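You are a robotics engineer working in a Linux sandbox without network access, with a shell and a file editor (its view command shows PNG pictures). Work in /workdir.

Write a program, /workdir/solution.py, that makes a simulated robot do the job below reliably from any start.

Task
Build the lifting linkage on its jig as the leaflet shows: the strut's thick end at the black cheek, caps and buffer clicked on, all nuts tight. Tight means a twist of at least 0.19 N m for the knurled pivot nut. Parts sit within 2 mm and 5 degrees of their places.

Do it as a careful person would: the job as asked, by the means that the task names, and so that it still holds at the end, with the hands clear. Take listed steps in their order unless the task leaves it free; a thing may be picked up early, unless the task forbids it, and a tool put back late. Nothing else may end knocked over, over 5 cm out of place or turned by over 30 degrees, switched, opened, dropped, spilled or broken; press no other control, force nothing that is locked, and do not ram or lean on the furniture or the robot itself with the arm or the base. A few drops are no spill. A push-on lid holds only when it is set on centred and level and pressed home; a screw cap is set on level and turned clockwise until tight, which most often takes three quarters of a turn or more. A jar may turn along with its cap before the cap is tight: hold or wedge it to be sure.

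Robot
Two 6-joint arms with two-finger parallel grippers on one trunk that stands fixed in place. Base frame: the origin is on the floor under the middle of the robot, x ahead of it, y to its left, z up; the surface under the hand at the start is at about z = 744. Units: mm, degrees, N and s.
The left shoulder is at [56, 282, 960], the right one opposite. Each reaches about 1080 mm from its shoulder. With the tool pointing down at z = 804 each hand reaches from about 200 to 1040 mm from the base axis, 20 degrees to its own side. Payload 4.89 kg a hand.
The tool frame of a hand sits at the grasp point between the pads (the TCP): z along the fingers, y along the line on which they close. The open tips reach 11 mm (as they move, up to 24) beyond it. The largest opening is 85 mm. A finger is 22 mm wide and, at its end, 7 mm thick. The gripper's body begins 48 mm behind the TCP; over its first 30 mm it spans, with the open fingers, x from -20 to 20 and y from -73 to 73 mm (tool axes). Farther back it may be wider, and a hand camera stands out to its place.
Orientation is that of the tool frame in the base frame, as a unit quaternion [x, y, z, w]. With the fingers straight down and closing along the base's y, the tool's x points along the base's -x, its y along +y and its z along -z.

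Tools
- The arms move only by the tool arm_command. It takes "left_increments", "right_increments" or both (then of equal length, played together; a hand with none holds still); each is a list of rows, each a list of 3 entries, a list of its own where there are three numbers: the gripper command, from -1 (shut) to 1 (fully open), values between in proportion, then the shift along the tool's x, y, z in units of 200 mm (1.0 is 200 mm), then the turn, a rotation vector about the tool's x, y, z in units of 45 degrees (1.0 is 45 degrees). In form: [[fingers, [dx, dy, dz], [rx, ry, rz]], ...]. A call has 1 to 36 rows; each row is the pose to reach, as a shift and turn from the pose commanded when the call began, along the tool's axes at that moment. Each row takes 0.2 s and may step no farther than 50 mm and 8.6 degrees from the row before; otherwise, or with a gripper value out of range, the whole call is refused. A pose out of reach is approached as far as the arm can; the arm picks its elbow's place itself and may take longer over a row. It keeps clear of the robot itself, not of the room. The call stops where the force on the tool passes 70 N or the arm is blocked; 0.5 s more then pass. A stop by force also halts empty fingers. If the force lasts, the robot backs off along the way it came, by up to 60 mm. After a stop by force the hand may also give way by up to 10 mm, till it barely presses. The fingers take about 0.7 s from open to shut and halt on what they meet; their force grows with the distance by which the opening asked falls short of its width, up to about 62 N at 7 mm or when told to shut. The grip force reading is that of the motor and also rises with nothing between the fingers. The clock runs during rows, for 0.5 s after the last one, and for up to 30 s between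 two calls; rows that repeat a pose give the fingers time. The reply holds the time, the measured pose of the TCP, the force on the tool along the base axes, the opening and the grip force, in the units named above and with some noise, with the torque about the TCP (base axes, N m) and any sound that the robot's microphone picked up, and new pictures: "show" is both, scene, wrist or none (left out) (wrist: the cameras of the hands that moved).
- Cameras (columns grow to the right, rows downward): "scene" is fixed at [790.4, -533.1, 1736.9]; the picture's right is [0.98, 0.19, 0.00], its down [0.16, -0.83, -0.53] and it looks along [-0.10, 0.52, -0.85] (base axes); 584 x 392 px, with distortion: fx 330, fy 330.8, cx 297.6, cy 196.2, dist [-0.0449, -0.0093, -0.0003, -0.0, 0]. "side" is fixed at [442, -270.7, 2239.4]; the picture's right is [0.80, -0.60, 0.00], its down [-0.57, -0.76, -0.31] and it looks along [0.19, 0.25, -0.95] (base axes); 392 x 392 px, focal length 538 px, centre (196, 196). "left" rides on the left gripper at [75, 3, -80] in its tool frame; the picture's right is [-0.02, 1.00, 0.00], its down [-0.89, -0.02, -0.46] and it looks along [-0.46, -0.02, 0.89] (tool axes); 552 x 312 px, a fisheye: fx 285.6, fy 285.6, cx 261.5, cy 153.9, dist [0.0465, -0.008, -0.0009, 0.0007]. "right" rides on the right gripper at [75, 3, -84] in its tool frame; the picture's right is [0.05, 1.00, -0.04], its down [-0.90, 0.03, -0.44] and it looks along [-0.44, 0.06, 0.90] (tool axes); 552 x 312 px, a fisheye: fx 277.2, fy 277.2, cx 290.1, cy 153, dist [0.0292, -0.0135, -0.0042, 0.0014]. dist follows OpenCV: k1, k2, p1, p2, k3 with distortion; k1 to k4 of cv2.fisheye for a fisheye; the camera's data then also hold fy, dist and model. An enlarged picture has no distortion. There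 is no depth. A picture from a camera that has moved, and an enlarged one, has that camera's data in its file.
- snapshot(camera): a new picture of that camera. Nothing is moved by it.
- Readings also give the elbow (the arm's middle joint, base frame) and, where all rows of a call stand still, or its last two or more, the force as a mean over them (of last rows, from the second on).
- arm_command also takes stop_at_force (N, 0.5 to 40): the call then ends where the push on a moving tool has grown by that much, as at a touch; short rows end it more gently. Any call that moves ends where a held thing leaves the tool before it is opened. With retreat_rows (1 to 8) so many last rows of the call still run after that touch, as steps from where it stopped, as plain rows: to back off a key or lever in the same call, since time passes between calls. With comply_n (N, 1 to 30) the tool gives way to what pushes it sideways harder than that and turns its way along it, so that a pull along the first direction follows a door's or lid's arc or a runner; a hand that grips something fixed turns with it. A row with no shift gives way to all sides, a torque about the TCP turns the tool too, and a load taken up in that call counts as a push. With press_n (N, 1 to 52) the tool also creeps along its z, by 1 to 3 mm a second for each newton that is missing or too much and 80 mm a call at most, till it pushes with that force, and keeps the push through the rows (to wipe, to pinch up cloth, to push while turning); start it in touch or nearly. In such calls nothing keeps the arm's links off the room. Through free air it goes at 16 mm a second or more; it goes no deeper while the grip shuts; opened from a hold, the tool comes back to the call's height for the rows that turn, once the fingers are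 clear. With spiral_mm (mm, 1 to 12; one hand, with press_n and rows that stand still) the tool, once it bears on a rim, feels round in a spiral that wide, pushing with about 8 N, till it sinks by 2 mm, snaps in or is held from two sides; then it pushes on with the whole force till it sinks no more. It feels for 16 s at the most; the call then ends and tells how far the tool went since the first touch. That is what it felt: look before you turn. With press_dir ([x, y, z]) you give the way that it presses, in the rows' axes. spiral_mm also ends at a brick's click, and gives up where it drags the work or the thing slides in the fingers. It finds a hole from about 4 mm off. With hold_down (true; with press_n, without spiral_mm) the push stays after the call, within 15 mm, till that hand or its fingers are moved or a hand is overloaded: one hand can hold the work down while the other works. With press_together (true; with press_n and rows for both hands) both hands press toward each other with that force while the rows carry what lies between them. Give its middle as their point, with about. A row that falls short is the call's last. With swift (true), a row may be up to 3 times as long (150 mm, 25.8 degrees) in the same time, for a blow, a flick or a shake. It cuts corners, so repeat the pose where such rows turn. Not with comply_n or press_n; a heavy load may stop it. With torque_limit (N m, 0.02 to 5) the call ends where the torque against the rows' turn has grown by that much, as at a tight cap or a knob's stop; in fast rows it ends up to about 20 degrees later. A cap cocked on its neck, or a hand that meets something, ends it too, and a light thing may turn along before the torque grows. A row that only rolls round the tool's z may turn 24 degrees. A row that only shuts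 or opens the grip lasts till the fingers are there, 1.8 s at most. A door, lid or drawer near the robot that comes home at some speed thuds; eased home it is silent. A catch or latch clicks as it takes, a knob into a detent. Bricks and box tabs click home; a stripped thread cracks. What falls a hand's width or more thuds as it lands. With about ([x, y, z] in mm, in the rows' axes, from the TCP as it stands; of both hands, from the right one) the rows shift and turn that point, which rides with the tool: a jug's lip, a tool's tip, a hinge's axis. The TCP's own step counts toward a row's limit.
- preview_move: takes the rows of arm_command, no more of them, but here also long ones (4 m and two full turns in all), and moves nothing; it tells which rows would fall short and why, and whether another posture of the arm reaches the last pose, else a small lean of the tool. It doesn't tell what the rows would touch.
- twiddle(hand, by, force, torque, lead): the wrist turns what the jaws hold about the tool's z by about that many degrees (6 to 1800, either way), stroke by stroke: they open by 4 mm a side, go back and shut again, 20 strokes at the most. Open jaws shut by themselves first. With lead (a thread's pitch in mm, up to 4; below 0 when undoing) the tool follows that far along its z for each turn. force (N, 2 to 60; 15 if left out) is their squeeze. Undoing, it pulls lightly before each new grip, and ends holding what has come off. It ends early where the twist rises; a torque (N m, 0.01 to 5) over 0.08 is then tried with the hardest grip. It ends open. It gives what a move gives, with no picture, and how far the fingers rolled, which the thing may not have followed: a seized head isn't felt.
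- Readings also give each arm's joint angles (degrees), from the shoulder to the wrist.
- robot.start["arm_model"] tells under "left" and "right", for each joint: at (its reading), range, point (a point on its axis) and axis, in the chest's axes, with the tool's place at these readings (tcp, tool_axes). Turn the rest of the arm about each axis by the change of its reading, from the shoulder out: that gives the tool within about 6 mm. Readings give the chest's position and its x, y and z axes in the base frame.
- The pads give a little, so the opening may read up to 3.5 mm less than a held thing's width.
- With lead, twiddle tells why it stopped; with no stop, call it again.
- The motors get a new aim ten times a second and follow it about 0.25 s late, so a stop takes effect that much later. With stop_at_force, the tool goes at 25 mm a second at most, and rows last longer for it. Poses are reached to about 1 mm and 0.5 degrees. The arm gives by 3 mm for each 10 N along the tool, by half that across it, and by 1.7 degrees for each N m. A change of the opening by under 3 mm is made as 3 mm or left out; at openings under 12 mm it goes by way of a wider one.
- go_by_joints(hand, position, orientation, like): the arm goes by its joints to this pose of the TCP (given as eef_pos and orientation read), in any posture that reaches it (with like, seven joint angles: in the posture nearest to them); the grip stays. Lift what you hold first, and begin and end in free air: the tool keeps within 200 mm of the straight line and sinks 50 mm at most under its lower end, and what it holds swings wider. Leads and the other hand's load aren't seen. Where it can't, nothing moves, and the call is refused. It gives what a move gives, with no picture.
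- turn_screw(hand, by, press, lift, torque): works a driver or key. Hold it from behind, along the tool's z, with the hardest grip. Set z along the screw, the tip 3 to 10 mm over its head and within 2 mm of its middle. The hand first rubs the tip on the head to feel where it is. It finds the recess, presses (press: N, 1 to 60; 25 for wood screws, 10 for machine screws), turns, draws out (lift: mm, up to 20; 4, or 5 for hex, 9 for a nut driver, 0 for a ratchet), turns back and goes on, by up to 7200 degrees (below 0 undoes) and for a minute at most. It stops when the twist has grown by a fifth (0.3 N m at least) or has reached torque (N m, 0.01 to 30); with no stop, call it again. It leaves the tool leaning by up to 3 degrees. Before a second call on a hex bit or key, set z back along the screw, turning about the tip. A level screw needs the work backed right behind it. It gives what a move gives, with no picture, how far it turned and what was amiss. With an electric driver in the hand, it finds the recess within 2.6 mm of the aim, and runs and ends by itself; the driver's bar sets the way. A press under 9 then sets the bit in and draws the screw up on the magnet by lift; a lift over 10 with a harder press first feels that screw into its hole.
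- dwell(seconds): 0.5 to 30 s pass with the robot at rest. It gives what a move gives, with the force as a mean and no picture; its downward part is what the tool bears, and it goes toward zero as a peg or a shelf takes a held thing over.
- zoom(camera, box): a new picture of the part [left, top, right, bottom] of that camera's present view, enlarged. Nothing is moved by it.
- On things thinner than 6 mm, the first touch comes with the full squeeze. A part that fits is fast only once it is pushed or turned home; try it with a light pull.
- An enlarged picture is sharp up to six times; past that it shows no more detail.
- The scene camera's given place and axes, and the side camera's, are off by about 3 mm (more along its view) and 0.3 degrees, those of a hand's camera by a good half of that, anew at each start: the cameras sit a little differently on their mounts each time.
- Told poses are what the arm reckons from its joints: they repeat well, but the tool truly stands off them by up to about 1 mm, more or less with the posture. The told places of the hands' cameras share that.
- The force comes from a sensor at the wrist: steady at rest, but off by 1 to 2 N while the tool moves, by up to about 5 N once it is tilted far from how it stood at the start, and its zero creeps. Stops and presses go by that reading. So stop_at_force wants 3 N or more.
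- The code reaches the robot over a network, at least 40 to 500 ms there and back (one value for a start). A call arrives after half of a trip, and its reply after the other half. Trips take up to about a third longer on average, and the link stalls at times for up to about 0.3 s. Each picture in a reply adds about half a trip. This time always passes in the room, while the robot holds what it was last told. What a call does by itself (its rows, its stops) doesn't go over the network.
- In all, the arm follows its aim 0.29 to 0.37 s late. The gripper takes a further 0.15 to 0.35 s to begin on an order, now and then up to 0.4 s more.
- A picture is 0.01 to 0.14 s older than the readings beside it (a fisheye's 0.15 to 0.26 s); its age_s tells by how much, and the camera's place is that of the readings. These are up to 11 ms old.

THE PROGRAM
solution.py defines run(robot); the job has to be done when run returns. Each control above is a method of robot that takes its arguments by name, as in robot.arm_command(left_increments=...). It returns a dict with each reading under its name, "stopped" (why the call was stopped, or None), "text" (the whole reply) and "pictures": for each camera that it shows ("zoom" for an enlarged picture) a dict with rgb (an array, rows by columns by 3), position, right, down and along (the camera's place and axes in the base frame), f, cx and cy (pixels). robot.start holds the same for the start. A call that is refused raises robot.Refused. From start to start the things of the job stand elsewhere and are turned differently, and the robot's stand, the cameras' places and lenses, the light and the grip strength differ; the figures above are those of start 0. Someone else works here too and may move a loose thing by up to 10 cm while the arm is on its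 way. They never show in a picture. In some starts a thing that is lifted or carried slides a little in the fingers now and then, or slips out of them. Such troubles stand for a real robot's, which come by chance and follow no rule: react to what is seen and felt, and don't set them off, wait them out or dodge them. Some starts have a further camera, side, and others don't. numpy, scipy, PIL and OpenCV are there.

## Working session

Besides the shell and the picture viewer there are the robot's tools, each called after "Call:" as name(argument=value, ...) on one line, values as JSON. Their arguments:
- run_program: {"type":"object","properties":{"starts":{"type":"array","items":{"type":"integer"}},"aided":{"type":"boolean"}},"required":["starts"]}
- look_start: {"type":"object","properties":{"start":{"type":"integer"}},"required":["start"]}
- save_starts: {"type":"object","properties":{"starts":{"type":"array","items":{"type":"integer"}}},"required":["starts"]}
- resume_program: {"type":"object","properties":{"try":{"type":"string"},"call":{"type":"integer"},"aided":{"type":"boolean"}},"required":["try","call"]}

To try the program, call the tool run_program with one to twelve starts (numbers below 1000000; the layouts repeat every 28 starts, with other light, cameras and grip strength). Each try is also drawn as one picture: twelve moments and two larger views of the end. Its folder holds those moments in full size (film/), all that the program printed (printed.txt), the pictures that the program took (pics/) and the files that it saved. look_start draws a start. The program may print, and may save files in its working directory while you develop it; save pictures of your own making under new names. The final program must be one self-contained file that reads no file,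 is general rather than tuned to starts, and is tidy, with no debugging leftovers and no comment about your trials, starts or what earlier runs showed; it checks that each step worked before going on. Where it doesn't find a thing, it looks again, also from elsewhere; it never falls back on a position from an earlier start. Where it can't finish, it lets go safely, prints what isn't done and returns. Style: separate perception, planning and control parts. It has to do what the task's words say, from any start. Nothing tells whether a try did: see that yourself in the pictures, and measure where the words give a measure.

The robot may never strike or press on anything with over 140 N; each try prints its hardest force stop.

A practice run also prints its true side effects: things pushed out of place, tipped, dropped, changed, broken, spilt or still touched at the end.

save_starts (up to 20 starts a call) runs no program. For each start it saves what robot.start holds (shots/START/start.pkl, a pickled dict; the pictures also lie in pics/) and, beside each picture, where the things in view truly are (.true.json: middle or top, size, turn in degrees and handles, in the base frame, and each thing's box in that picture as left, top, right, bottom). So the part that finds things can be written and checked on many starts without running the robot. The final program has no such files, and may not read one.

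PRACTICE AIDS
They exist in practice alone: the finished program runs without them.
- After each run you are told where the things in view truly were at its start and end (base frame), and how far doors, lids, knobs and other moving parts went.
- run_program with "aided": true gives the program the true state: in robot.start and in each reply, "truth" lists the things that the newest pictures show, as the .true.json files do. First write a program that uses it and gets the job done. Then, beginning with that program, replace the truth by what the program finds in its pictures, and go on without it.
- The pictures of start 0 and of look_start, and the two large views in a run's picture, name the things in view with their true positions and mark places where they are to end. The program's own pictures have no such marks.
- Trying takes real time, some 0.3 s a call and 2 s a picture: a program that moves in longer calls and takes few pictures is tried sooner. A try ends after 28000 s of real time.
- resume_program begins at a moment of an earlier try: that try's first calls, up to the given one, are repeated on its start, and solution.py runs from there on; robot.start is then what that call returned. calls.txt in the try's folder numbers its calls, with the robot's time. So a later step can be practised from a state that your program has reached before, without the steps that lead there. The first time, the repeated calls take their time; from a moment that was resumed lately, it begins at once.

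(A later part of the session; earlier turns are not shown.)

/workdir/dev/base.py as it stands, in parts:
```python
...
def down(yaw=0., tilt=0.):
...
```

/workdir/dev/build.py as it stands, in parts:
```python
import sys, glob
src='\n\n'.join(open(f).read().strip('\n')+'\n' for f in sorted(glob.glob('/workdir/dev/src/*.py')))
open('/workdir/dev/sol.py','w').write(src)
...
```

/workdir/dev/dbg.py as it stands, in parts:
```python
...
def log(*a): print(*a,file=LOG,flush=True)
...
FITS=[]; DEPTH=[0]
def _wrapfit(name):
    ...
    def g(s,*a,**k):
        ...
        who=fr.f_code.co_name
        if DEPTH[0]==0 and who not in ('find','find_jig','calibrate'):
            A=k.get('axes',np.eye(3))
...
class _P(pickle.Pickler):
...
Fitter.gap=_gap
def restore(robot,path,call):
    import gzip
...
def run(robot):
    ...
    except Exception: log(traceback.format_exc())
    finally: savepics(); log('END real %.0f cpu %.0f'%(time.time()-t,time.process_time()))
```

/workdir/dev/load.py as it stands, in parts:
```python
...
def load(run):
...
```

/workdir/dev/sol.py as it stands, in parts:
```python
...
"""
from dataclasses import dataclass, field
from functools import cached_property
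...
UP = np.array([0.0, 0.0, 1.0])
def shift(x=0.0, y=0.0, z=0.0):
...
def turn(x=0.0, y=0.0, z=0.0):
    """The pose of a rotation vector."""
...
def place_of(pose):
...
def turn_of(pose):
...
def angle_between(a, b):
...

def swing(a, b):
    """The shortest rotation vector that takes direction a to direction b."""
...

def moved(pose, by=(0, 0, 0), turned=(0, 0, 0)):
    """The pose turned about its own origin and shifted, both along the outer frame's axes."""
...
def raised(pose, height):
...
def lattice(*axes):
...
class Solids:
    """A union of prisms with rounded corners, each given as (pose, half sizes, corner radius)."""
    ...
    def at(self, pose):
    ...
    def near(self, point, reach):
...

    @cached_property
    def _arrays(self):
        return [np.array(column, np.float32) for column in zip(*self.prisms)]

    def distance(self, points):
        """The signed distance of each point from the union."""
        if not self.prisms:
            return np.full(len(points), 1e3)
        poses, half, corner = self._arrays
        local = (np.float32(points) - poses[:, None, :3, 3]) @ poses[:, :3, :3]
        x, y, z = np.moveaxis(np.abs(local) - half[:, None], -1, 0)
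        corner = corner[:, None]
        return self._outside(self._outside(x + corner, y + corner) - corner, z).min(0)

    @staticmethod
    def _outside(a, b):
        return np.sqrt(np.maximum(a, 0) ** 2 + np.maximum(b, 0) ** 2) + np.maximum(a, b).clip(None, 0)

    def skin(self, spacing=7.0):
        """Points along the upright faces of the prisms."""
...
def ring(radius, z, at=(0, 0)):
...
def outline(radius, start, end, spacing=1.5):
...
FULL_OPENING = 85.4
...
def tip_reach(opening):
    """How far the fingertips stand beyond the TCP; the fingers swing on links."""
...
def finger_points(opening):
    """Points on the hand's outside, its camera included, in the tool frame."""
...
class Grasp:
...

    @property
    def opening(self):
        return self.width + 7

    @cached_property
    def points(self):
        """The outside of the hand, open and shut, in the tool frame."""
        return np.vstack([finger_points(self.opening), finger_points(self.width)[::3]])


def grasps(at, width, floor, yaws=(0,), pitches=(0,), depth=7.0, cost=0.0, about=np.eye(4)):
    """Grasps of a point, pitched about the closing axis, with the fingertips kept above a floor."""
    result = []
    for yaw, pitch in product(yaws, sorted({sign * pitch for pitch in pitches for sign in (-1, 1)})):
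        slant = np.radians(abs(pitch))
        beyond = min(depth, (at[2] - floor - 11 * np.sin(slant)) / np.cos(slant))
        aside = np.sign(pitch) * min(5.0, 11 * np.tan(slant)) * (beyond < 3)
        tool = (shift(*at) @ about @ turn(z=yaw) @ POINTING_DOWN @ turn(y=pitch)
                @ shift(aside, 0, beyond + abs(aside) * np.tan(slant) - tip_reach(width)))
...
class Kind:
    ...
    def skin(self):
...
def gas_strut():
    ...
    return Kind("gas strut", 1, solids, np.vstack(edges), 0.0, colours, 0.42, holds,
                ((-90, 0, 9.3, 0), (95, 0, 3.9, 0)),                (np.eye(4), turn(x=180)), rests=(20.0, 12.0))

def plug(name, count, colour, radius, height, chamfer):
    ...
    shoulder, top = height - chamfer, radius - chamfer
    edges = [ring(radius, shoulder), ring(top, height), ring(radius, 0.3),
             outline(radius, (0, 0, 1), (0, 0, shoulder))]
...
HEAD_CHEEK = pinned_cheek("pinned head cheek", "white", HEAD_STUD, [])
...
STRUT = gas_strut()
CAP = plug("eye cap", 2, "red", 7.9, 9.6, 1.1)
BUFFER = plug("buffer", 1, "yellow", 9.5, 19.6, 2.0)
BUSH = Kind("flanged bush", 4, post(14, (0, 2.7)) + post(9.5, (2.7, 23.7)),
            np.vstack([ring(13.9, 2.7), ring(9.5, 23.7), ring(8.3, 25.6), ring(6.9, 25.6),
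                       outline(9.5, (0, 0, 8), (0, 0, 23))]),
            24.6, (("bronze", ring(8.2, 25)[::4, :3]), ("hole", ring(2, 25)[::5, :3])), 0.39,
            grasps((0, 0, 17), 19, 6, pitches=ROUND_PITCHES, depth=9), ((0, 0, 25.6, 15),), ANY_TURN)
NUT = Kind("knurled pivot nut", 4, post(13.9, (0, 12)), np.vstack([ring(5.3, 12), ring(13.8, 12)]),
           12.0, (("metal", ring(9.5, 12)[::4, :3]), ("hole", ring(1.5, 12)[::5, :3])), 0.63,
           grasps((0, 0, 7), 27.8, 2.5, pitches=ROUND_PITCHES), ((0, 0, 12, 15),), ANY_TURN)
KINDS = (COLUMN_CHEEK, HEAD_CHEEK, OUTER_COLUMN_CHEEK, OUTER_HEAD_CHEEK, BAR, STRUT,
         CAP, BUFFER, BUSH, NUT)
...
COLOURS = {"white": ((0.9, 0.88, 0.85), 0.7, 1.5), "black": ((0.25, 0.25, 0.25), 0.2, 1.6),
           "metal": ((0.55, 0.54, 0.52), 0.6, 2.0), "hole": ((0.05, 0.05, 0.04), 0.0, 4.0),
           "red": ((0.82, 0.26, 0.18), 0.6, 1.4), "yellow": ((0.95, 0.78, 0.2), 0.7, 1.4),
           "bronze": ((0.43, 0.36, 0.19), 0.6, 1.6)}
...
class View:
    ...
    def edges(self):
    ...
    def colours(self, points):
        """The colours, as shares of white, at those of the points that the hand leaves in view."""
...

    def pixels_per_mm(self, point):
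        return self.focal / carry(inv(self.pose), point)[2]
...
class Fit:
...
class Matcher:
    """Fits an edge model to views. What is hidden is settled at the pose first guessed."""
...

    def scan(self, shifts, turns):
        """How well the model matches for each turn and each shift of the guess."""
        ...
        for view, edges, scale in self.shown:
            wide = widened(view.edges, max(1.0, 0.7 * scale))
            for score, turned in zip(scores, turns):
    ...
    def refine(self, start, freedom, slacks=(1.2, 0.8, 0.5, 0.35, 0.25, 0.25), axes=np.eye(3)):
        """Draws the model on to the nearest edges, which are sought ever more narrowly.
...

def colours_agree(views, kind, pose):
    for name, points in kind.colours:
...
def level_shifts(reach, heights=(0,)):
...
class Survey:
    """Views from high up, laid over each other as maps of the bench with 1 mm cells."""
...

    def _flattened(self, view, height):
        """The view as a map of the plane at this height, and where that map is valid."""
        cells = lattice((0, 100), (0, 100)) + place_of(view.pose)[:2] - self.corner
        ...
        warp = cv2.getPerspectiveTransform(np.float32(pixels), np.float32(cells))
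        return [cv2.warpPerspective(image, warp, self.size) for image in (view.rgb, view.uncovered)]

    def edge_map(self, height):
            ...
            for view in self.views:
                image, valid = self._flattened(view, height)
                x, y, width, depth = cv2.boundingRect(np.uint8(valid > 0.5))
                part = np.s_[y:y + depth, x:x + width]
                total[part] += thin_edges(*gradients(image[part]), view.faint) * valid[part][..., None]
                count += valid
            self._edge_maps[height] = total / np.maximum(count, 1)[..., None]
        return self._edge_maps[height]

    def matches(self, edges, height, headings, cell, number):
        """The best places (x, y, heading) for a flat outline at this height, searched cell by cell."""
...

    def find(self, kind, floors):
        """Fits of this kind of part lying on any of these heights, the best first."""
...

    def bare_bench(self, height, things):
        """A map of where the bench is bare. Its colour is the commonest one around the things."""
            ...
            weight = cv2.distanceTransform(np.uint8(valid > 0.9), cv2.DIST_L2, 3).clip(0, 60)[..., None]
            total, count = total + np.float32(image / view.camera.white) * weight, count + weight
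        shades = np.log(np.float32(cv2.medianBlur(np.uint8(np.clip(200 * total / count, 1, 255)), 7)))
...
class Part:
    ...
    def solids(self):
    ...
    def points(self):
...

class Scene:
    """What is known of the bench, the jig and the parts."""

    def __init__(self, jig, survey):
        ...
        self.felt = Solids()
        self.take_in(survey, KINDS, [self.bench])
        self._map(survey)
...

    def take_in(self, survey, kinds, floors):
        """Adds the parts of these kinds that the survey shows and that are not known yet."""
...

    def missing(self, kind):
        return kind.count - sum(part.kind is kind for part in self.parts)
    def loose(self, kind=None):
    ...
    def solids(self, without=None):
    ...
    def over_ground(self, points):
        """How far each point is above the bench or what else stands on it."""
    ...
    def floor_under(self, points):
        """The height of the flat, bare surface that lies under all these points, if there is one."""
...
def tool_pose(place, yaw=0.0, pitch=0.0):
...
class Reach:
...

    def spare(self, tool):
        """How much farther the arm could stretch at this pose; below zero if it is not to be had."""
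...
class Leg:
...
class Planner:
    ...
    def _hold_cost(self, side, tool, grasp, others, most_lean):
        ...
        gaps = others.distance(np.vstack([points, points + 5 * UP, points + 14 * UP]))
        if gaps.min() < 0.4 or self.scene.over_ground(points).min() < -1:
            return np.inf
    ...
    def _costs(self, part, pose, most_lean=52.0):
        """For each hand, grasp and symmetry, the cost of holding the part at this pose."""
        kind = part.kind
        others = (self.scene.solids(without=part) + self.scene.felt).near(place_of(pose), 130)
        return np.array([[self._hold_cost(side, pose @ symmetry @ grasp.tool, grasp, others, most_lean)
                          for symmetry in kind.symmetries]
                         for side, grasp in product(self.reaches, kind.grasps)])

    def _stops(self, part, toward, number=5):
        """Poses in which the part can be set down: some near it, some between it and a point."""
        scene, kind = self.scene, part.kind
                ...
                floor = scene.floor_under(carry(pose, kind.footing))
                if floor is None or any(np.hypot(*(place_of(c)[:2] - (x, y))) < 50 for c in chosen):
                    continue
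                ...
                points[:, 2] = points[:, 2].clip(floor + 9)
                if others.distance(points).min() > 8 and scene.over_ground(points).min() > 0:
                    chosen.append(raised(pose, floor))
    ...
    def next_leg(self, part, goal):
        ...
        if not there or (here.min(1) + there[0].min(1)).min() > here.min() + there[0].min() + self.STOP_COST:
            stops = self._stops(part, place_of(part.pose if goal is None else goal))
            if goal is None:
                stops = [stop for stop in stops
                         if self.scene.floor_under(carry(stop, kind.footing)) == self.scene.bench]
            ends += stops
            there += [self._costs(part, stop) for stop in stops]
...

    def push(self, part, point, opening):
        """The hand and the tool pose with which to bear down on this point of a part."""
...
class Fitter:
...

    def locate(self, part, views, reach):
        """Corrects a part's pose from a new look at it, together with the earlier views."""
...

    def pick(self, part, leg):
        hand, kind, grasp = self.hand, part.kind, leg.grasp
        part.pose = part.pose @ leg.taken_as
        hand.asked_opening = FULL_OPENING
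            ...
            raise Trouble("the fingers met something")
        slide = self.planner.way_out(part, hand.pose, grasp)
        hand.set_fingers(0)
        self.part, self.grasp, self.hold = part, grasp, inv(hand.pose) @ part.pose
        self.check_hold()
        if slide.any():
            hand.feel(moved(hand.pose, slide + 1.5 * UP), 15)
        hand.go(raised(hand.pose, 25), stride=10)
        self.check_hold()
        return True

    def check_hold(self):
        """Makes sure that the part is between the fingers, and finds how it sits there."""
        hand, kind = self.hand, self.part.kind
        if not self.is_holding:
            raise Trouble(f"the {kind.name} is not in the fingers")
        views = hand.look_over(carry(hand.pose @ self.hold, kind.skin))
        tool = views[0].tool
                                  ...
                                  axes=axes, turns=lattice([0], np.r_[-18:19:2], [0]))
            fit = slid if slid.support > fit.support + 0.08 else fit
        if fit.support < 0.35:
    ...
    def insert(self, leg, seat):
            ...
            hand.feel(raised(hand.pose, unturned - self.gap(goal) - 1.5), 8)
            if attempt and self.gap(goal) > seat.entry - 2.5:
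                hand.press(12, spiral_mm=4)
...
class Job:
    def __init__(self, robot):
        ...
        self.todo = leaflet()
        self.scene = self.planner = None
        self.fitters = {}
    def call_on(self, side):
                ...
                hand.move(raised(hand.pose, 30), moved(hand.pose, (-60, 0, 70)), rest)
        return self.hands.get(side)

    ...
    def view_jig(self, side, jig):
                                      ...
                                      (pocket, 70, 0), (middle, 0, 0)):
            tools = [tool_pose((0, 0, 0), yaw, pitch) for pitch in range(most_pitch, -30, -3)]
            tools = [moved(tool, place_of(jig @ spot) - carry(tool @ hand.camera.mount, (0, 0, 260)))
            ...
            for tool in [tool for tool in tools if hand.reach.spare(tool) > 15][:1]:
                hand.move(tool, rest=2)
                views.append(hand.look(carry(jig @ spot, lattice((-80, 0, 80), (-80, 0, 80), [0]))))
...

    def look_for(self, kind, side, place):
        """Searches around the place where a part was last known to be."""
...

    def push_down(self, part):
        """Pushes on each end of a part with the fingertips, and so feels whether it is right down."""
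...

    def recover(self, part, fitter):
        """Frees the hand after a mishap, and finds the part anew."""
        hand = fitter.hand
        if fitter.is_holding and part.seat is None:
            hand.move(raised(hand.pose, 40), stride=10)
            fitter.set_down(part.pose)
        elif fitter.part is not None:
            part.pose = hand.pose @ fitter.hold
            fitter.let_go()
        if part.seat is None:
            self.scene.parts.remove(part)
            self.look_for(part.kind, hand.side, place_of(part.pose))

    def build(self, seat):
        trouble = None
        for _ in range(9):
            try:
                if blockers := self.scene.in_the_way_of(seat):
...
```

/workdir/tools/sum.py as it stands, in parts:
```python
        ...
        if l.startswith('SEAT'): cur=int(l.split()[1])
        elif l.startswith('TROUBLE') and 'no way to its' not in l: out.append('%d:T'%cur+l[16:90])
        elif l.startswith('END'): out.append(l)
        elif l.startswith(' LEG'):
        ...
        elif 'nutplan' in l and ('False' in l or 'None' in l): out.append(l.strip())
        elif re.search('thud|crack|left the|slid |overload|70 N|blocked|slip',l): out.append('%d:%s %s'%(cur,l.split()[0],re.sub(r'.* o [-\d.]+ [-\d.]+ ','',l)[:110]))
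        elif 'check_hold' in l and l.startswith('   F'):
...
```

View /workdir/view/a.png

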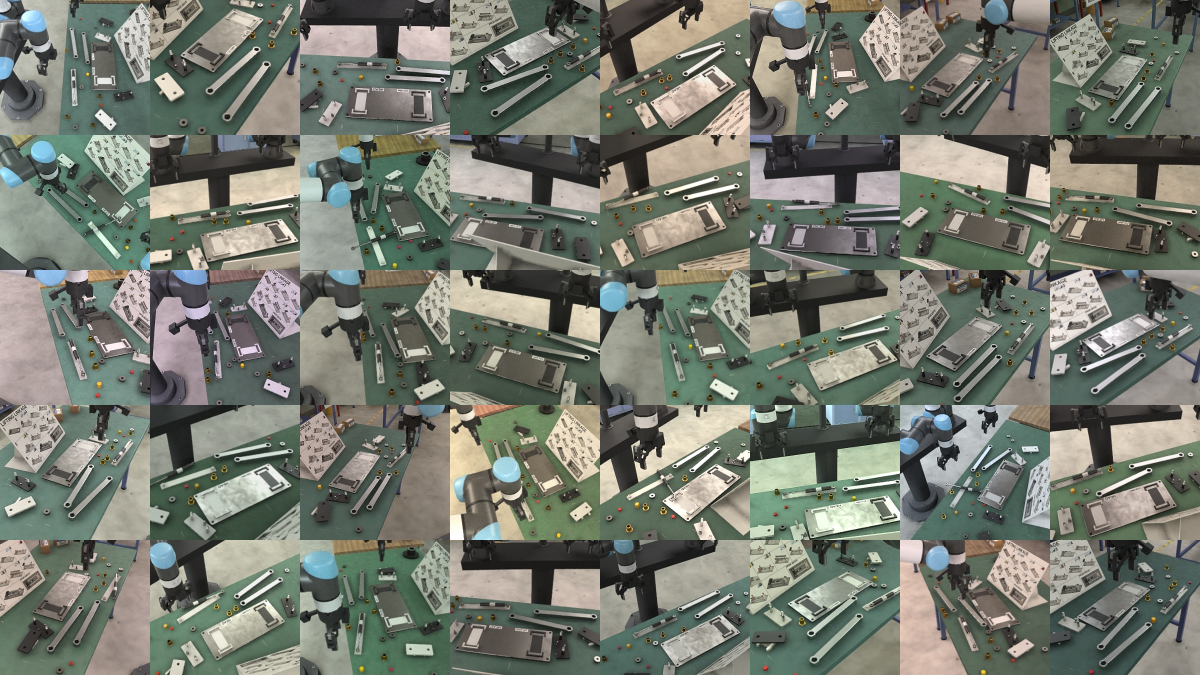

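```bash
cd /workdir; python3 - <<'E'
def sub(p,a,b,n=1):
    p='dev/src/'+p; s=open(p).read(); assert a in s,(p,a); open(p,'w').write(s.replace(a,b) if n==0 else s.replace(a,b,n))
def between(p,a,b,new):
    p='dev/src/'+p; s=open(p).read(); i=s.index(a); j=s.index(b,i) if b else len(s); open(p,'w').write(s[:i]+new+s[j:])
open('dev/ed.py','w').write('''def sub(p,a,b,n=1):
    p='/workdir/dev/src/'+p; s=open(p).read(); assert a in s,(p,a); open(p,'w').write(s.replace(a,b) if n==0 else s.replace(a,b,n))
def between(p,a,b,new):
    p='/workdir/dev/src/'+p; s=open(p).read(); i=s.index(a); j=s.index(b,i) if b else len(s); open(p,'w').write(s[:i]+new+s[j:])
''')
# ---- models
sub('20_models.py','''    @property
    def footing(self):''','''    @cached_property
    def middle(self):
        return np.array([0, 0, (self.skin[:, 2].max() / 2) if self.is_round else self.face])

    @cached_property
    def tumbles(self):
        """The turns about its middle by which it may have come to lie after a fall."""
        if self.is_round:
            turns = [turn(z=angle) @ turn(y=tilt) for tilt in range(0, 181, 30)
                     for angle in (range(0, 360, 20 if tilt == 90 else 30) if tilt % 180 else [0])]
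        else:
            depth, length = np.ptp(self.edges[:, 1::-1], axis=0)
            turns = [turn(x, y) for x in np.linspace(-20, 20, 3 + 2 * int(depth / 60))
                     for y in np.linspace(-16, 16, 3 + 2 * int(length / 50))]
        return [shift(*self.middle) @ turned @ shift(*-self.middle) for turned in turns]

    @property
    def footing(self):''')
sub('20_models.py','ring(top, height), ring(radius, 0.3),','ring(top, height), ring(radius, 0.3), ring(4.6, 0),')
sub('20_models.py','''                       outline(9.5, (0, 0, 8), (0, 0, 23))]),''','''                       ring(13.9, 0.3), ring(6.9, 0), outline(9.5, (0, 0, 8), (0, 0, 23))]),''')
sub('20_models.py','''((-90, 0, 9.3, 0), (95, 0, 3.9, 0)),                (np''','''((-90, 0, 9.3, 0), (95, 0, 3.9, 0)), (np''')
sub('10_geometry.py','''def swing(a, b):''','''def tilt_of(pose):
    return angle_between(pose[:3, 2], UP)


def swing(a, b):''')
# ---- perception
sub('30_perception.py','''    def scan(self, shifts, turns):''','''    def scan(self, shifts, turns=np.zeros((1, 3)), blur=0.7):''')
sub('30_perception.py','max(1.0, 0.7 * scale)','max(1.0, blur * scale)')
sub('30_perception.py','''def colours_agree(views''','''def identify(views, kind, guess, screens):
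    """The best fit of a part that lies near this guess, whichever way it has fallen."""
    step = 1.5 if kind.is_round else 2.5
    shifts = step * level_shifts(4, range(-6, 7, 2))
    starts, fits = [], []
    for tumble in kind.tumbles:
        pose = guess @ tumble
        scores = Matcher(views, kind.edges, pose, kind.solids.at(pose)).scan(shifts, blur=0.6 * step)[0]
        starts.append(Fit(moved(pose, shifts[scores.argmax()]), scores.max()))
    freedom = (4, 4, 4, 15, 15, 0 if kind.is_round else 4)
    for fit in sorted(starts, key=lambda start: -start.support)[:10]:
        for slacks in (step * np.array([1.2, 1, 0.8, 0.6, 0.5]), (0.7, 0.5, 0.35, 0.25, 0.25)):
            fit = (Matcher(views, kind.edges, fit.pose, screens + kind.solids.at(fit.pose))
                   .refine(fit.pose, freedom, slacks, fit.pose[:3, :3]))
        fits.append(fit)
    return max(fits, key=lambda fit: fit.support * fit.seen / (fit.seen + 40))


def colours_agree(views''')
sub('30_perception.py','''    def pixels_per_mm(self''','''    def tinted(self, name):
        """1 where the picture has the hue of this colour, and else 0."""
        def tint(rgb):
            return (rgb - rgb.mean(-1, keepdims=True)) / (rgb.mean(-1, keepdims=True) + 0.04)

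        seen, wanted = tint(cv2.blur(self.rgb, (3, 3)) / self.camera.white), tint(np.array(COLOURS[name][0]))
        along = seen @ wanted / norm(wanted)
        return np.float32((along > 0.55 * norm(wanted)) & (along > 0.9 * norm(seen, axis=2)))

    def pixels_per_mm(self''')
sub('35_survey.py','''    def _flattened(self, view, height):
        """The view as a map of the plane at this height, and where that map is valid."""''','''    def _flattened(self, view, image, height):
        """An image from this view as a map of the plane at this height, and where that map is valid."""''')
sub('35_survey.py','for image in (view.rgb, view.uncovered)]','for layer in (image, view.uncovered)]')
sub('35_survey.py','cv2.warpPerspective(image, warp','cv2.warpPerspective(layer, warp')
sub('35_survey.py','self._flattened(view, height)','self._flattened(view, view.rgb, height)',0)
sub('35_survey.py','''                part = np.s_[y:y + depth, x:x + width]
''','''                part = np.s_[y:y + depth + 1, x:x + width + 1]
''')
sub('35_survey.py','''total / np.maximum(count, 1)[..., None]
        return self._edge_maps[height]''','''np.float16(total / np.maximum(count, 1)[..., None])
        return np.float32(self._edge_maps[height])''')
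between('35_survey.py','    def find(self','    def bare_bench','''    def find(self, kind, heights, tilt=1.5):
        """Fits of this kind of part lying about level with its frame at these heights, the best first."""
        flat = kind.edges[(abs(kind.edges[:, 2] - kind.face) < 3.5) & (abs(kind.edges[:, 5]) < 0.5)].copy()
        flat[:, :3] += flat[:, 6:] * np.cross(flat[:, 3:6], UP)
        cell = 1 if kind.is_round else 3
        headings = [0] if kind.is_round else np.arange(0, 360 if kind is STRUT else 180, 200 / kind.radius)
        freedom = (4, 4, 2, 0, 0, 0) if kind.is_round else (4, 4, 3, tilt, tilt, 3)
        fits = []
        for height in heights:
            for x, y, angle in self.matches(flat, height + kind.face, headings, cell, 12 + 8 * kind.count):
                for way_round in (0, 180) if len(kind.symmetries) == 1 else (0,):
                    guess = shift(x, y, height) @ turn(z=angle + way_round)
                    if colours_agree(self.views, kind, guess):
                        fits.append(Matcher(self.views, kind.edges, guess, kind.solids.at(guess))
                                    .refine(guess, freedom, (3, 2, 1.5, 1.2, 1.2)))
        return sorted(fits, key=lambda fit: -fit.support)

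    def find_by_hue(self, kind, heights):
        """Poses at which the views agree on a patch of this kind's colour, the clearest first."""
        masks = [view.tinted(kind.colours[0][0]) for view in self.views]
        best, best_height = np.zeros((2, *self.size[::-1]), np.float32)
        for height in heights:
            total, count = 0.0, 0.5
            for view, mask in zip(self.views, masks):
                patches, valid = self._flattened(view, mask, height + kind.middle[2])
                total, count = total + patches * valid, count + valid
            score = cv2.GaussianBlur((total / count) ** 3, (0, 0), 0.7 * kind.radius)
            best_height[score > best] = height
            best = np.maximum(best, score)
        peaks = np.argwhere((best == ndimage.maximum_filter(best, 15)) & (best > 0.03))
        fits = [Fit(shift(*self.corner + (x, y), best_height[y, x]), best[y, x]) for y, x in peaks]
        return sorted(fits, key=lambda fit: -fit.support)

''')
sub('35_survey.py','np.float32(image / view.camera.white) * weight','image / np.float32(view.camera.white) * weight')
# ---- scene
sub('37_scene.py','self.take_in(survey, KINDS, [self.bench])','self._take_in(survey)')
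between('37_scene.py','    def take_in(self','    def missing','''    def _take_in(self, survey):
        """Adds the parts that the survey shows lying the right way up."""
        for kind in KINDS:
            for fit in survey.find(kind, self.bench + np.array(kind.rests)):
                part = Part(kind, fit.pose)
                if fit.support > kind.least_support and self.missing(kind) and self.is_new(part):
                    self.parts.append(part)

    def is_new(self, part):
        """Whether this part would lie where nothing else is known to be."""
        inside = carry(part.pose, part.kind.footing - 2.5 * UP)
        return np.mean(self.solids().distance(inside) < 1) < 0.3 and all(
            norm((other.middle - part.middle) * (1, 1, 0.4)) > 12 for other in self.loose())

    def suspects(self, survey, kind):
        """Poses near which a lost part of this kind may lie, the likeliest first."""
        heights = self.bench + np.arange(0, 56, 5 if kind.is_round else 10)
        fits = (survey.find_by_hue(kind, heights) if kind in (CAP, BUFFER, BUSH)
                else [fit for fit in survey.find(kind, heights, 8) if self.is_new(Part(kind, fit.pose))])
        known = [part for part in self.parts if part.kind is kind or {kind, part.kind} == {BUFFER, BUSH}]
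        chosen = []
        for part in (Part(kind, fit.pose) for fit in fits):
            if all(norm((other.middle - part.middle)[:2]) > 14 for other in known + chosen):
                chosen.append(part)
        return [part.pose for part in chosen]

''')
sub('37_scene.py','''

class Scene:''','''
    @property
    def middle(self):
        return carry(self.pose, self.kind.middle)

    @property
    def is_toppled(self):
        return self.kind.is_round and tilt_of(self.pose) > 40

    def is_over(self, pose):
        """Whether it would come into this pose by sinking straight down."""
        here = carry(self.pose, self.kind.footing)
        return not self.is_toppled and any(
            abs(here - carry(pose @ symmetry, self.kind.footing))[:, :2].max() < 2.5
            for symmetry in self.kind.symmetries)


class Scene:''')
# ---- reach / planner
sub('40_reach.py','''    def spare(self, tool):''','''    def viewpoint(self, mount, point, distance, yaw, most_pitch=0):
        """A tool pose within reach whose camera looks at this point from so far, if there is one."""
        for pitch in range(most_pitch, -30, -3):
            tool = tool_pose((0, 0, 0), yaw, pitch)
            tool = moved(tool, point - carry(tool @ mount, (0, 0, distance)))
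            if self.spare(tool) > 15:
                return tool
        return None

    def spare(self, tool):''')
sub('45_planner.py','''        if gaps.min() < 0.4 or self.scene.over_ground(points).min() < -1:''','''        if (gaps.min() < 0.4 or self.scene.over_ground(points).min() < -1):''')
sub('45_planner.py','if (gaps.min() < 0.4 or self.scene.over_ground(points).min() < -1):','if gaps.min() < 0.4 or self.scene.over_ground(points).min() < -1:')
sub('45_planner.py','''    def _stops(self, part, toward, number=5):
        """Poses in which the part can be set down: some near it, some between it and a point."""''','''    def _stops(self, part, toward, on_jig=True, room=8, number=5):
        """Poses in which the part can be set down: some between the arms, some on its way to a point."""''')
sub('45_planner.py','''                if floor is None or any(''','''                if floor is None or floor > scene.bench and not on_jig or any(''')
sub('45_planner.py','others.distance(points).min() > 8 and','others.distance(points).min() > room and')
sub('45_planner.py','''            stops = self._stops(part, place_of(part.pose if goal is None else goal))
            if goal is None:
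                stops = [stop for stop in stops
                         if self.scene.floor_under(carry(stop, kind.footing)) == self.scene.bench]
''','''            stops = self._stops(part, place_of(part.pose if goal is None else goal), goal is not None)
''')
sub('45_planner.py','''        kind = part.kind
        here = self._costs''','''        kind = part.kind
        if part.is_toppled:
            return self._righting_leg(part)
        here = self._costs''')
sub('45_planner.py','''    def push(self, part''','''    def _toppled_grasps(self, part):
        """Grasps across a round part that lies on its side or its head, with the tool aslant."""
        kind, width, axis = part.kind, part.kind.grasps[0].width, part.pose[:3, 2]
        waist = lattice([0], [0], np.arange(0, 26, 0.5))
        waist = waist[abs(kind.solids.distance(waist + (width / 2, 0, 0))) < 0.2]
        yaws = np.degrees(np.arctan2(axis[1], axis[0])) + np.arange(0, 360, 20 if axis[2] < -0.99 else 180)
        foot, fingers = shift(*part.middle[:2], part.points[:, 2].min()), finger_points(width + 2)
        for yaw, pitch, aside, height in product(yaws, range(-45, 46, 9), range(-9, 10, 3), (1.5, 5, 11)):
            tool = (inv(part.pose) @ foot @ turn(z=yaw)
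                    @ tool_pose((aside, 0, height + 11 * abs(np.sin(np.radians(pitch)))), 0, pitch)
                    @ shift(z=-tip_reach(width)))
            x, _, z = carry(inv(tool), waist).T
            covered = np.sum((abs(x) < 10.5) & (z < tip_reach(width) - 0.5)) / 2
            if covered >= 3 and kind.solids.distance(carry(tool, fingers)).min() > 0.9:
                yield Grasp(tool, width, 60 / covered)

    def _righting_leg(self, part):
        """A carry that turns a part so far that it settles from its head on its side, or on its foot."""
        scene, best = self.scene, None
        wanted = 0 if tilt_of(part.pose) < 135 else 90
        others, plain = scene.solids(without=part) + scene.felt, part.kind.grasps[0]
        stops = self._stops(part, place_of(scene.jig), on_jig=False, room=30, number=3)
        holds = list(self._toppled_grasps(part))
        for side in self.reaches:
            ends = []
            for pitch in (-45, -38, -30, -20, 20, 30, 38, 45):
                tools = [tool_pose(place_of(stop), yaw, pitch) for stop in stops for yaw in range(-90, 91, 30)]
                tools = [raised(tool, scene.bench + 1 - carry(tool, plain.points)[:, 2].min()) for tool in tools]
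                ends += sorted(((self._hold_cost(side, tool, plain, others.near(place_of(tool), 130), 50), tool)
                                for tool in tools), key=lambda end: end[0])[:1]
            for grasp in holds:
                taking = self._hold_cost(side, part.pose @ grasp.tool, grasp, others.near(part.middle, 130), 50)
                for setting, tool in ends if np.isfinite(taking) else ():
                    goal = tool @ inv(grasp.tool)
                    fall = carry(goal, part.kind.skin)[:, 2].min() - scene.bench
                    cost = (taking + setting + self.STOP_COST + max(fall, 0) ** 2 / 4
                            + ((tilt_of(goal) - wanted) / 8) ** 2)
                    if cost < (best.cost if best else np.inf):
                        best = Leg(side, grasp, np.eye(4), raised(goal, max(-fall, 0)), False, cost)
        return best

    def push(self, part''')
# ---- fitter
sub('55_fitter.py','fit.support + 0.08','fit.support + 0.15')
sub('55_fitter.py','''    def locate(self, part''','''    def look_around(self, place):
        """Wide views of the bench around this place."""
        hand, views = self.hand, []
        hand.asked_opening = FULL_OPENING
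        for aside in ((-90, -70, 0), (-90, 70, 0), (20, 0, 0)):
            tool = tool_pose(np.add((max(place[0], 520), place[1], self.scene.bench + 300), aside), pitch=12)
            while hand.reach.spare(tool) < 10 and tool[0, 3] > 450:
                tool = moved(tool, (-10, 5 * hand.sign, 0)) @ turn(y=-1)
            self.travel(tool)
            views.append(hand.look_ahead())
        return views

    def inspect(self, part):
        """Looks at a supposed part from several sides; returns how it fits best."""
        hand, views, size = self.hand, [], part.kind.radius + 14
        hand.asked_opening = FULL_OPENING
        for yaws in ((-80, -55, -30), (0,), (80, 55, 30)):
            tools = [hand.reach.viewpoint(hand.camera.mount, part.middle, 175 + 1.1 * size, yaw) for yaw in yaws]
            for tool in [tool for tool in tools if tool is not None
                         and self.scene.over_ground(carry(tool, finger_points(FULL_OPENING))).min() > 10][:1]:
                self.travel(tool)
                views.append(hand.look(part.middle + lattice((-size, size), (-size, size), [0])))
        return identify(views, part.kind, part.pose, self.scene.solids().near(part.middle, size + 50))

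    def locate(self, part''')
sub('55_fitter.py','''        slide = self.planner.way_out(part, hand.pose, grasp)
        hand.set_fingers(0)
        self.part, self.grasp, self.hold = part, grasp, inv(hand.pose) @ part.pose
        self.check_hold()
        if slide.any():
            hand.feel(moved(hand.pose, slide + 1.5 * UP), 15)
        hand.go(raised(hand.pose, 25), stride=10)
        self.check_hold()
        return True
''','''        hand.set_fingers(0)
        self.part, self.grasp, self.hold = part, grasp, inv(hand.pose) @ part.pose
        self.check_hold()
        return True

    def lift(self):
        hand = self.hand
        slide = self.planner.way_out(self.part, hand.pose, self.grasp)
        if slide.any():
            hand.feel(moved(hand.pose, slide + 1.5 * UP), 15)
        hand.go(raised(hand.pose, 25), stride=10)
        self.check_hold()
''')
sub('55_fitter.py','''    def pick(self, part, leg):
''','''    def pick(self, part, leg):
        """Shuts the fingers on a part; returns False if a closer look calls for another grasp."""
''')
sub('55_fitter.py','''            if attempt and self.gap''','''            if not self.is_holding:
                raise Trouble(f"the {seat.kind.name} has slipped out")
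            if attempt and self.gap''')
# ---- job
between('60_job.py','            tools = [tool_pose((0, 0, 0), yaw, pitch) for pitch in range(most','                hand.move(tool, rest=2)','''            tool = hand.reach.viewpoint(hand.camera.mount, place_of(jig @ spot), 260, yaw, most_pitch)
            if tool is not None:
''')
between('60_job.py','    def look_for(self','    def push_down','''    def nearest_fitter(self, place):
        spare = {side: hand.reach.spare(tool_pose((max(place[0], 520), place[1], 900)))
                 for side, hand in self.hands.items()}
        side = self.at_work if spare.get(self.at_work, 0) > 100 else max(spare, key=spare.get)
        self.call_on(side)
        return self.fitters[side]

    def look_for(self, kind, place=None):
        """Searches for a lost part around this place or, without one, all over the bench."""
        survey = (Survey(self.overview()) if place is None else
                  Survey(self.nearest_fitter(place).look_around(place), place[:2] - 280, (560, 560)))
        for pose in self.scene.suspects(survey, kind)[:3]:
            fit = self.nearest_fitter(place_of(pose)).inspect(Part(kind, pose))
            part = Part(kind, fit.pose)
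            log('   INSPECT', kind.name, place_of(pose).round(), 'sup %.2f n %d tilt %.0f z %.1f'%(fit.support, fit.seen, tilt_of(fit.pose), part.points[:,2].min()-self.scene.bench), self.scene.is_new(part))
            if fit.support > 0.5 and fit.seen > 60 and self.scene.is_new(part):
                self.scene.parts.append(part)
                return

    def carry(self, kind, seat=None, parts=None):
        """Carries a part one leg toward its seat, or aside; returns whether it is in the seat."""
        scene = self.scene
        if not scene.loose(kind):
            self.look_for(kind)
        goal = None if seat is None else scene.jig @ seat.pose
        fallen_in = [part for part in scene.loose(kind) if seat and part.is_over(goal)]
        if fallen_in and kind is not NUT:
            fallen_in[0].pose, fallen_in[0].seat = goal, seat
            self.push_down(fallen_in[0])
            return True
        options = [(leg, part) for part in parts or fallen_in or scene.loose(kind)
                   if (leg := self.planner.next_leg(part, goal))]
        if not options:
            scene.felt = Solids()
            raise Trouble(f"no {kind.name} is found within reach")
        leg, part = min(options, key=lambda option: option[0].cost
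                        + norm(place_of(option[0].goal) - option[1].middle) / 120)
        self.call_on(leg.side)
        fitter = self.fitters[leg.side]
        try:
            if not fitter.pick(part, leg):
                return False
            fitter.lift()
            if not leg.is_last:
                fitter.set_down(leg.goal)
            elif not (fitter.insert(leg, seat) and fitter.looks_seated(part)):
                self.push_down(part)
        except Trouble:
            self.recover(part, fitter)
            raise
        if kind.is_round and tilt_of(part.pose) > 3:
            self.recover(part, fitter)
        return leg.is_last

''')
between('60_job.py','    def recover(self','    def build','''    def recover(self, part, fitter):
        """Frees the hand, and finds anew a part whose place is in doubt."""
        hand = fitter.hand
        if fitter.is_holding and part.seat is None:
            with suppress(Trouble):
                hand.go(raised(hand.pose, 40), stride=10)
                fitter.set_down(part.pose)
        if fitter.part is not None:
            if fitter.is_holding:
                hand.feel(raised(hand.pose, -150), 6)
            part.pose = part.pose if part.seat else hand.pose @ fitter.hold
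            fitter.let_go()
        if part.seat is None:
            self.scene.parts.remove(part)
            self.look_for(part.kind, part.middle)

''')
sub('60_job.py','''        return self.hands.get(side)''','''        self.at_work = side
        return self.hands.get(side)''')
sub('60_job.py','self.scene = self.planner = None','self.scene = self.planner = self.at_work = None')
sub('60_job.py','for _ in range(9):','for _ in range(12):')
sub('10_geometry.py','from dataclasses import dataclass, field','from contextlib import suppress\nfrom dataclasses import dataclass')
E
cat > dev/drop.py <<'E'
import random, os
_rng=random.Random(os.getcwd()); DROP=[None]; DROPPED=set()
P_DROP={'eye cap':1,'buffer':1,'flanged bush':.5,'knurled pivot nut':.6}
_ins=Fitter.insert
def _insert(s,leg,seat):
    if str(seat) not in DROPPED:
        DROPPED.add(str(seat))
        if _rng.random()<P_DROP.get(seat.kind.name,.5): DROP[0]=_rng.uniform(.2,1)
    return _ins(s,leg,seat)
Fitter.insert=_insert
_pl=Hand.play
def _play(s,poses,origin=None,**o):
    if DROP[0] is None: return _pl(s,poses,origin,**o)
    k=max(3,int(DROP[0]*len(poses))); DROP[0]=None
    steps=[inv(s.pose)@p for p in poses[:k]]
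    rows=[[-1. if i<k-3 else min(1.,2*(s.opening+12)/FULL_OPENING-1),(place_of(t)/200).tolist(),(turn_of(t)/45).tolist()] for i,t in enumerate(steps)]
    s.reply=s.robot.arm_command(**{s.side+'_increments':rows}); log('INJECT drop at',place_of(s.pose))
    s.asked_opening=s.opening
    return 'dropped on purpose'
Hand.play=_play
def _screw(s,goal): pass
Fitter.screw=_screw
_ls=Fitter.looks_seated
Fitter.looks_seated=lambda s,p: p.kind is NUT or _ls(s,p)
_b4=Job.build
def _b5(s,seat):
    try: _b4(s,seat)
    except Trouble as e:
        log('GIVEUP',seat)
        if seat.kind not in (CAP,BUFFER,NUT): raise
Job.build=_b5
E
python3 - <<'E'
s=open('/workdir/dev/dbg.py').read()
s=s.replace("not in ('find','find_jig','calibrate')","not in ('find','find_jig','calibrate','identify')")
s=s.replace("def restore(",'''_idf=identify
def identify(views,kind,guess,screens):
    r=_idf(views,kind,guess,screens); m=Matcher(views,kind.edges,r.pose,screens+kind.solids.at(r.pose))
    FITS.append(dict(who='identify',views=[v.n for v,_,_ in m.shown],all=[v.n for v in views],edges=[np.float32(e) for _,e,_ in m.shown],guess=guess,pose=r.pose,kind=kind.name,screens=screens.prisms))
    log('   F%d identify'%(len(FITS)-1),[v.n for v in views]); return r
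_sus=Scene.suspects
def _suspects(s,survey,kind):
    import gzip
    with gzip.open('scene%03d.pkl'%NCALL[0],'wb',compresslevel=1) as z: _P(z).dump((s,kind,[v.n for v in survey.views],survey.corner,survey.size,[v.camera.white for v in survey.views]))
    r=_sus(s,survey,kind); log('   SUSPECTS',NCALL[0],[place_of(p).round().tolist() for p in r[:4]]); return r
Scene.suspects=_suspects
def restore(''')
s=s.replace("log('END real %.0f cpu %.0f'%(time.time()-t,time.process_time()))","log('END real %.0f cpu %.0f mem %d'%(time.time()-t,time.process_time(),__import__('resource').getrusage(0).ru_maxrss/1024))")
open('/workdir/dev/dbg.py','w').write(s)
s=open('/workdir/tools/sum.py').read()
s=s.replace("        elif l.startswith('END')","""        elif 'INSPECT' in l: out.append('%d:I%s %s'%(cur,lastF,l[l.index('sup')+4:].replace(' True','')))
        elif ' identify ' in l: lastF=l.split()[0]
        elif l.startswith('GIVEUP'): out.append('%d:GIVEUP'%cur)
        elif l.startswith('END')""")
s=s.replace("out.append('%d:T'%cur+l[16:90])","out.append('%d:'%cur+('DROP' if 'purpose' in l else 'SLIP' if 'left the tool' in l else 'moved' if 'not where' in l else 'nofind' if 'is found' in l else 'T'+l[17:90]))")
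s=s.replace("thud|crack|left the|slid |","thud|crack|slid |")
open('/workdir/tools/sum.py','w').write(s)
E
python3 dev/build.py dbg drop
cat > dev/off.py <<'E'
from load import *
import sol, gzip
cv2.setNumThreads(1)
sol.log=print
class U(pickle.Unpickler):
    def persistent_load(s,i): return None if i[0]=='robot' else getattr(sol,i[1]) if i[0]=='cls' else [k for k in KINDS if k.name==i[1]][0]
def unp(run,name): return U(gzip.open('/workdir/runs/%s/%s.pkl'%(run,name))).load()
E
cat > dev/t7.py <<'E'
from off import *
job=unp('018_start11','state04'); sc=job.scene
V,C=load('018_start11'); V={v.n:v for v in V if v}
for c in C: c.white=job.hands['right'].camera.white
for ns in ((183,185,187),(214,216,218)):
    sc.parts=[p for p in sc.parts if not(p.kind is CAP and p.seat is None)]
    t=time.time(); S=Survey([V[n] for n in ns],np.array((830,-60))-280,(560,560)); print([place_of(p) for p in sc.suspects(S,CAP)],time.time()-t)
    print([(place_of(f.pose),round(float(f.support),2)) for f in S.find_by_hue(BUSH,sc.bench+np.arange(0,56,5))])
for ns,g in (((189,191),(872,-126,744)),((171,173),(839,-341,744)),((221,),(729,9,756))):
    t=time.time(); f=identify([V[n] for n in ns],CAP,shift(*g),sc.solids().near(g,70)); print(f.support,f.seen,tilt_of(f.pose),Part(CAP,f.pose).middle,time.time()-t)
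for kind,T,h in ((CAP,turn(y=180),9.6),(CAP,turn(z=30)@turn(y=90),7.9),(BUSH,turn(z=170)@turn(y=102),14),(BUSH,turn(z=-10)@turn(y=102),14),(BUFFER,turn(z=80)@turn(y=90),9.5),(BUSH,turn(y=180),25.6)):
    p=Part(kind,shift(760,-220,sc.bench+h)@T); sc.parts.append(p); t=time.time(); l=job.planner.next_leg(p,sc.jig); sc.parts.remove(p)
    print(kind.name,l and (l.side,round(l.cost),round(60/l.grasp.cost),lean_and_yaw(p.pose@l.grasp.tool),lean_and_yaw(l.goal@l.grasp.tool),place_of(l.goal),round(tilt_of(l.goal)),round(carry(l.goal,kind.skin)[:,2].min()-sc.bench,1)),'%.1fs'%(time.time()-t))
job=unp('018_start16','state01'); sc=job.scene; sc.parts=[p for p in sc.parts if p.kind is not HEAD_CHEEK]
V,C=load('018_start16'); V={v.n:v for v in V if v}
for c in C: c.white=job.hands['right'].camera.white
t=time.time(); S=Survey([V[n] for n in (96,98,100)],np.array((860,-160))-280,(560,560)); su=sc.suspects(S,HEAD_CHEEK); print([(place_of(p),turn_of(p)) for p in su],time.time()-t)
f=identify([V[n] for n in (96,98,100,154)],HEAD_CHEEK,su[0],sc.solids().near(place_of(su[0]),120)); print(f.support,f.seen,tilt_of(f.pose),place_of(f.pose),time.time()-t)
E
cd dev; python3 t7.py
```

```text
[array([ 872.  , -126.  ,  742.58])] 0.31320810317993164
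[(array([979.  , -71.  , 742.58]), 0.41), (array([556.  ,  41.  , 742.58]), 0.33), (array([ 680.  , -310.  ,  742.58]), 0.33), (array([ 836.  , -286.  ,  742.58]), 0.32), (array([ 676.  , -151.  ,  742.58]), 0.28), (array([1109.  , -229.  ,  797.58]), 0.06)]
[array([727.  ,   8.  , 757.58])] 0.29038166999816895
[(array([979.  , -71.  , 742.58]), 0.42), (array([ 838.  , -290.  ,  742.58]), 0.32), (array([557.  ,  42.  , 742.58]), 0.31), (array([ 676.  , -152.  ,  742.58]), 0.29), (array([ 680.  , -311.  ,  742.58]), 0.2), (array([1109.  , -224.  ,  797.58]), 0.08)]
0.782169343893604 186 179.91513320740754 [ 872.38 -125.53  745.89] 2.568084239959717
0.7436885921918466 194 0.2944963365429935 [ 839.   -341.7   746.13] 2.4838132858276367
0.6491299699149502 98 90.6369721437911 [729.27  10.09 751.93] 1.2206461429595947
eye cap ('right', 47, 6, array([  0., -36.,   0.]), array([ 15.  ,  25.98, -30.  ]), array([617.81, -54.16, 755.23]), 114, np.float64(2.0)) 2.7s
eye cap ('right', 48, 8, array([-9.  , 15.59, 30.  ]), array([  0., -45.,   0.]), array([640.3 , -60.74, 746.17]), 27, np.float64(0.0)) 0.7s
flanged bush ('right', 49, 14, array([ -6.25, -35.45, -10.  ]), array([ 22.5 ,  38.97, -30.  ]), array([621.65, -56.37, 747.6 ]), 21, np.float64(0.0)) 0.6s
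flanged bush ('right', 51, 14, array([  6.25,  35.45, -10.  ]), array([  0., -45.,  -0.]), array([637.96, -60.74, 747.6 ]), 21, np.float64(0.0)) 0.6s
buffer ('right', 43, 12, array([-35.45,   6.25,  80.  ]), array([ -0., -38.,   0.]), array([643.09,  21.69, 745.2 ]), 16, np.float64(0.0)) 1.1s
flanged bush ('right', 62, 20, array([ 0., -0.,  0.]), array([  0., -45.,   0.]), array([628.64, -60.74, 766.06]), 135, np.float64(0.0)) 1.0s
[(array([ 859.73, -107.99,  744.08]), array([  0.85,  -2.  , -84.79])), (array([1062.53,   63.07,  773.25]), array([   0.62,   -1.91, -173.54])), (array([1031.98,   54.41,  731.98]), array([  -0.04,   -2.01, -172.65])), (array([1076.8 ,  -97.02,  782.67]), array([   3.14,    0.03, -172.33])), (array([1028.66,  -77.38,  765.56]), array([ 0.18, -1.18,  9.09])), (array([1095.67,   72.47,  742.88]), array([   0.46,   -0.55, -173.63])), (array([1010.86,   51.8 ,  754.39]), array([  -0.68,    1.67, -177.66])), (array([995.16,  46.06, 782.89]), array([  -1.79,    2.81, -171.42])), (array([ 838.35, -107.65,  743.09]), array([ -0.3 ,  -1.35, -88.36])), (array([ 850.75, -163.64,  771.35]), array([  0.31,  -1.4 , -88.55]))] 2.2340269088745117
0.6999780973802088 1498 8.328096858372922 [ 859.48 -108.74  747.38] 5.494513988494873
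```

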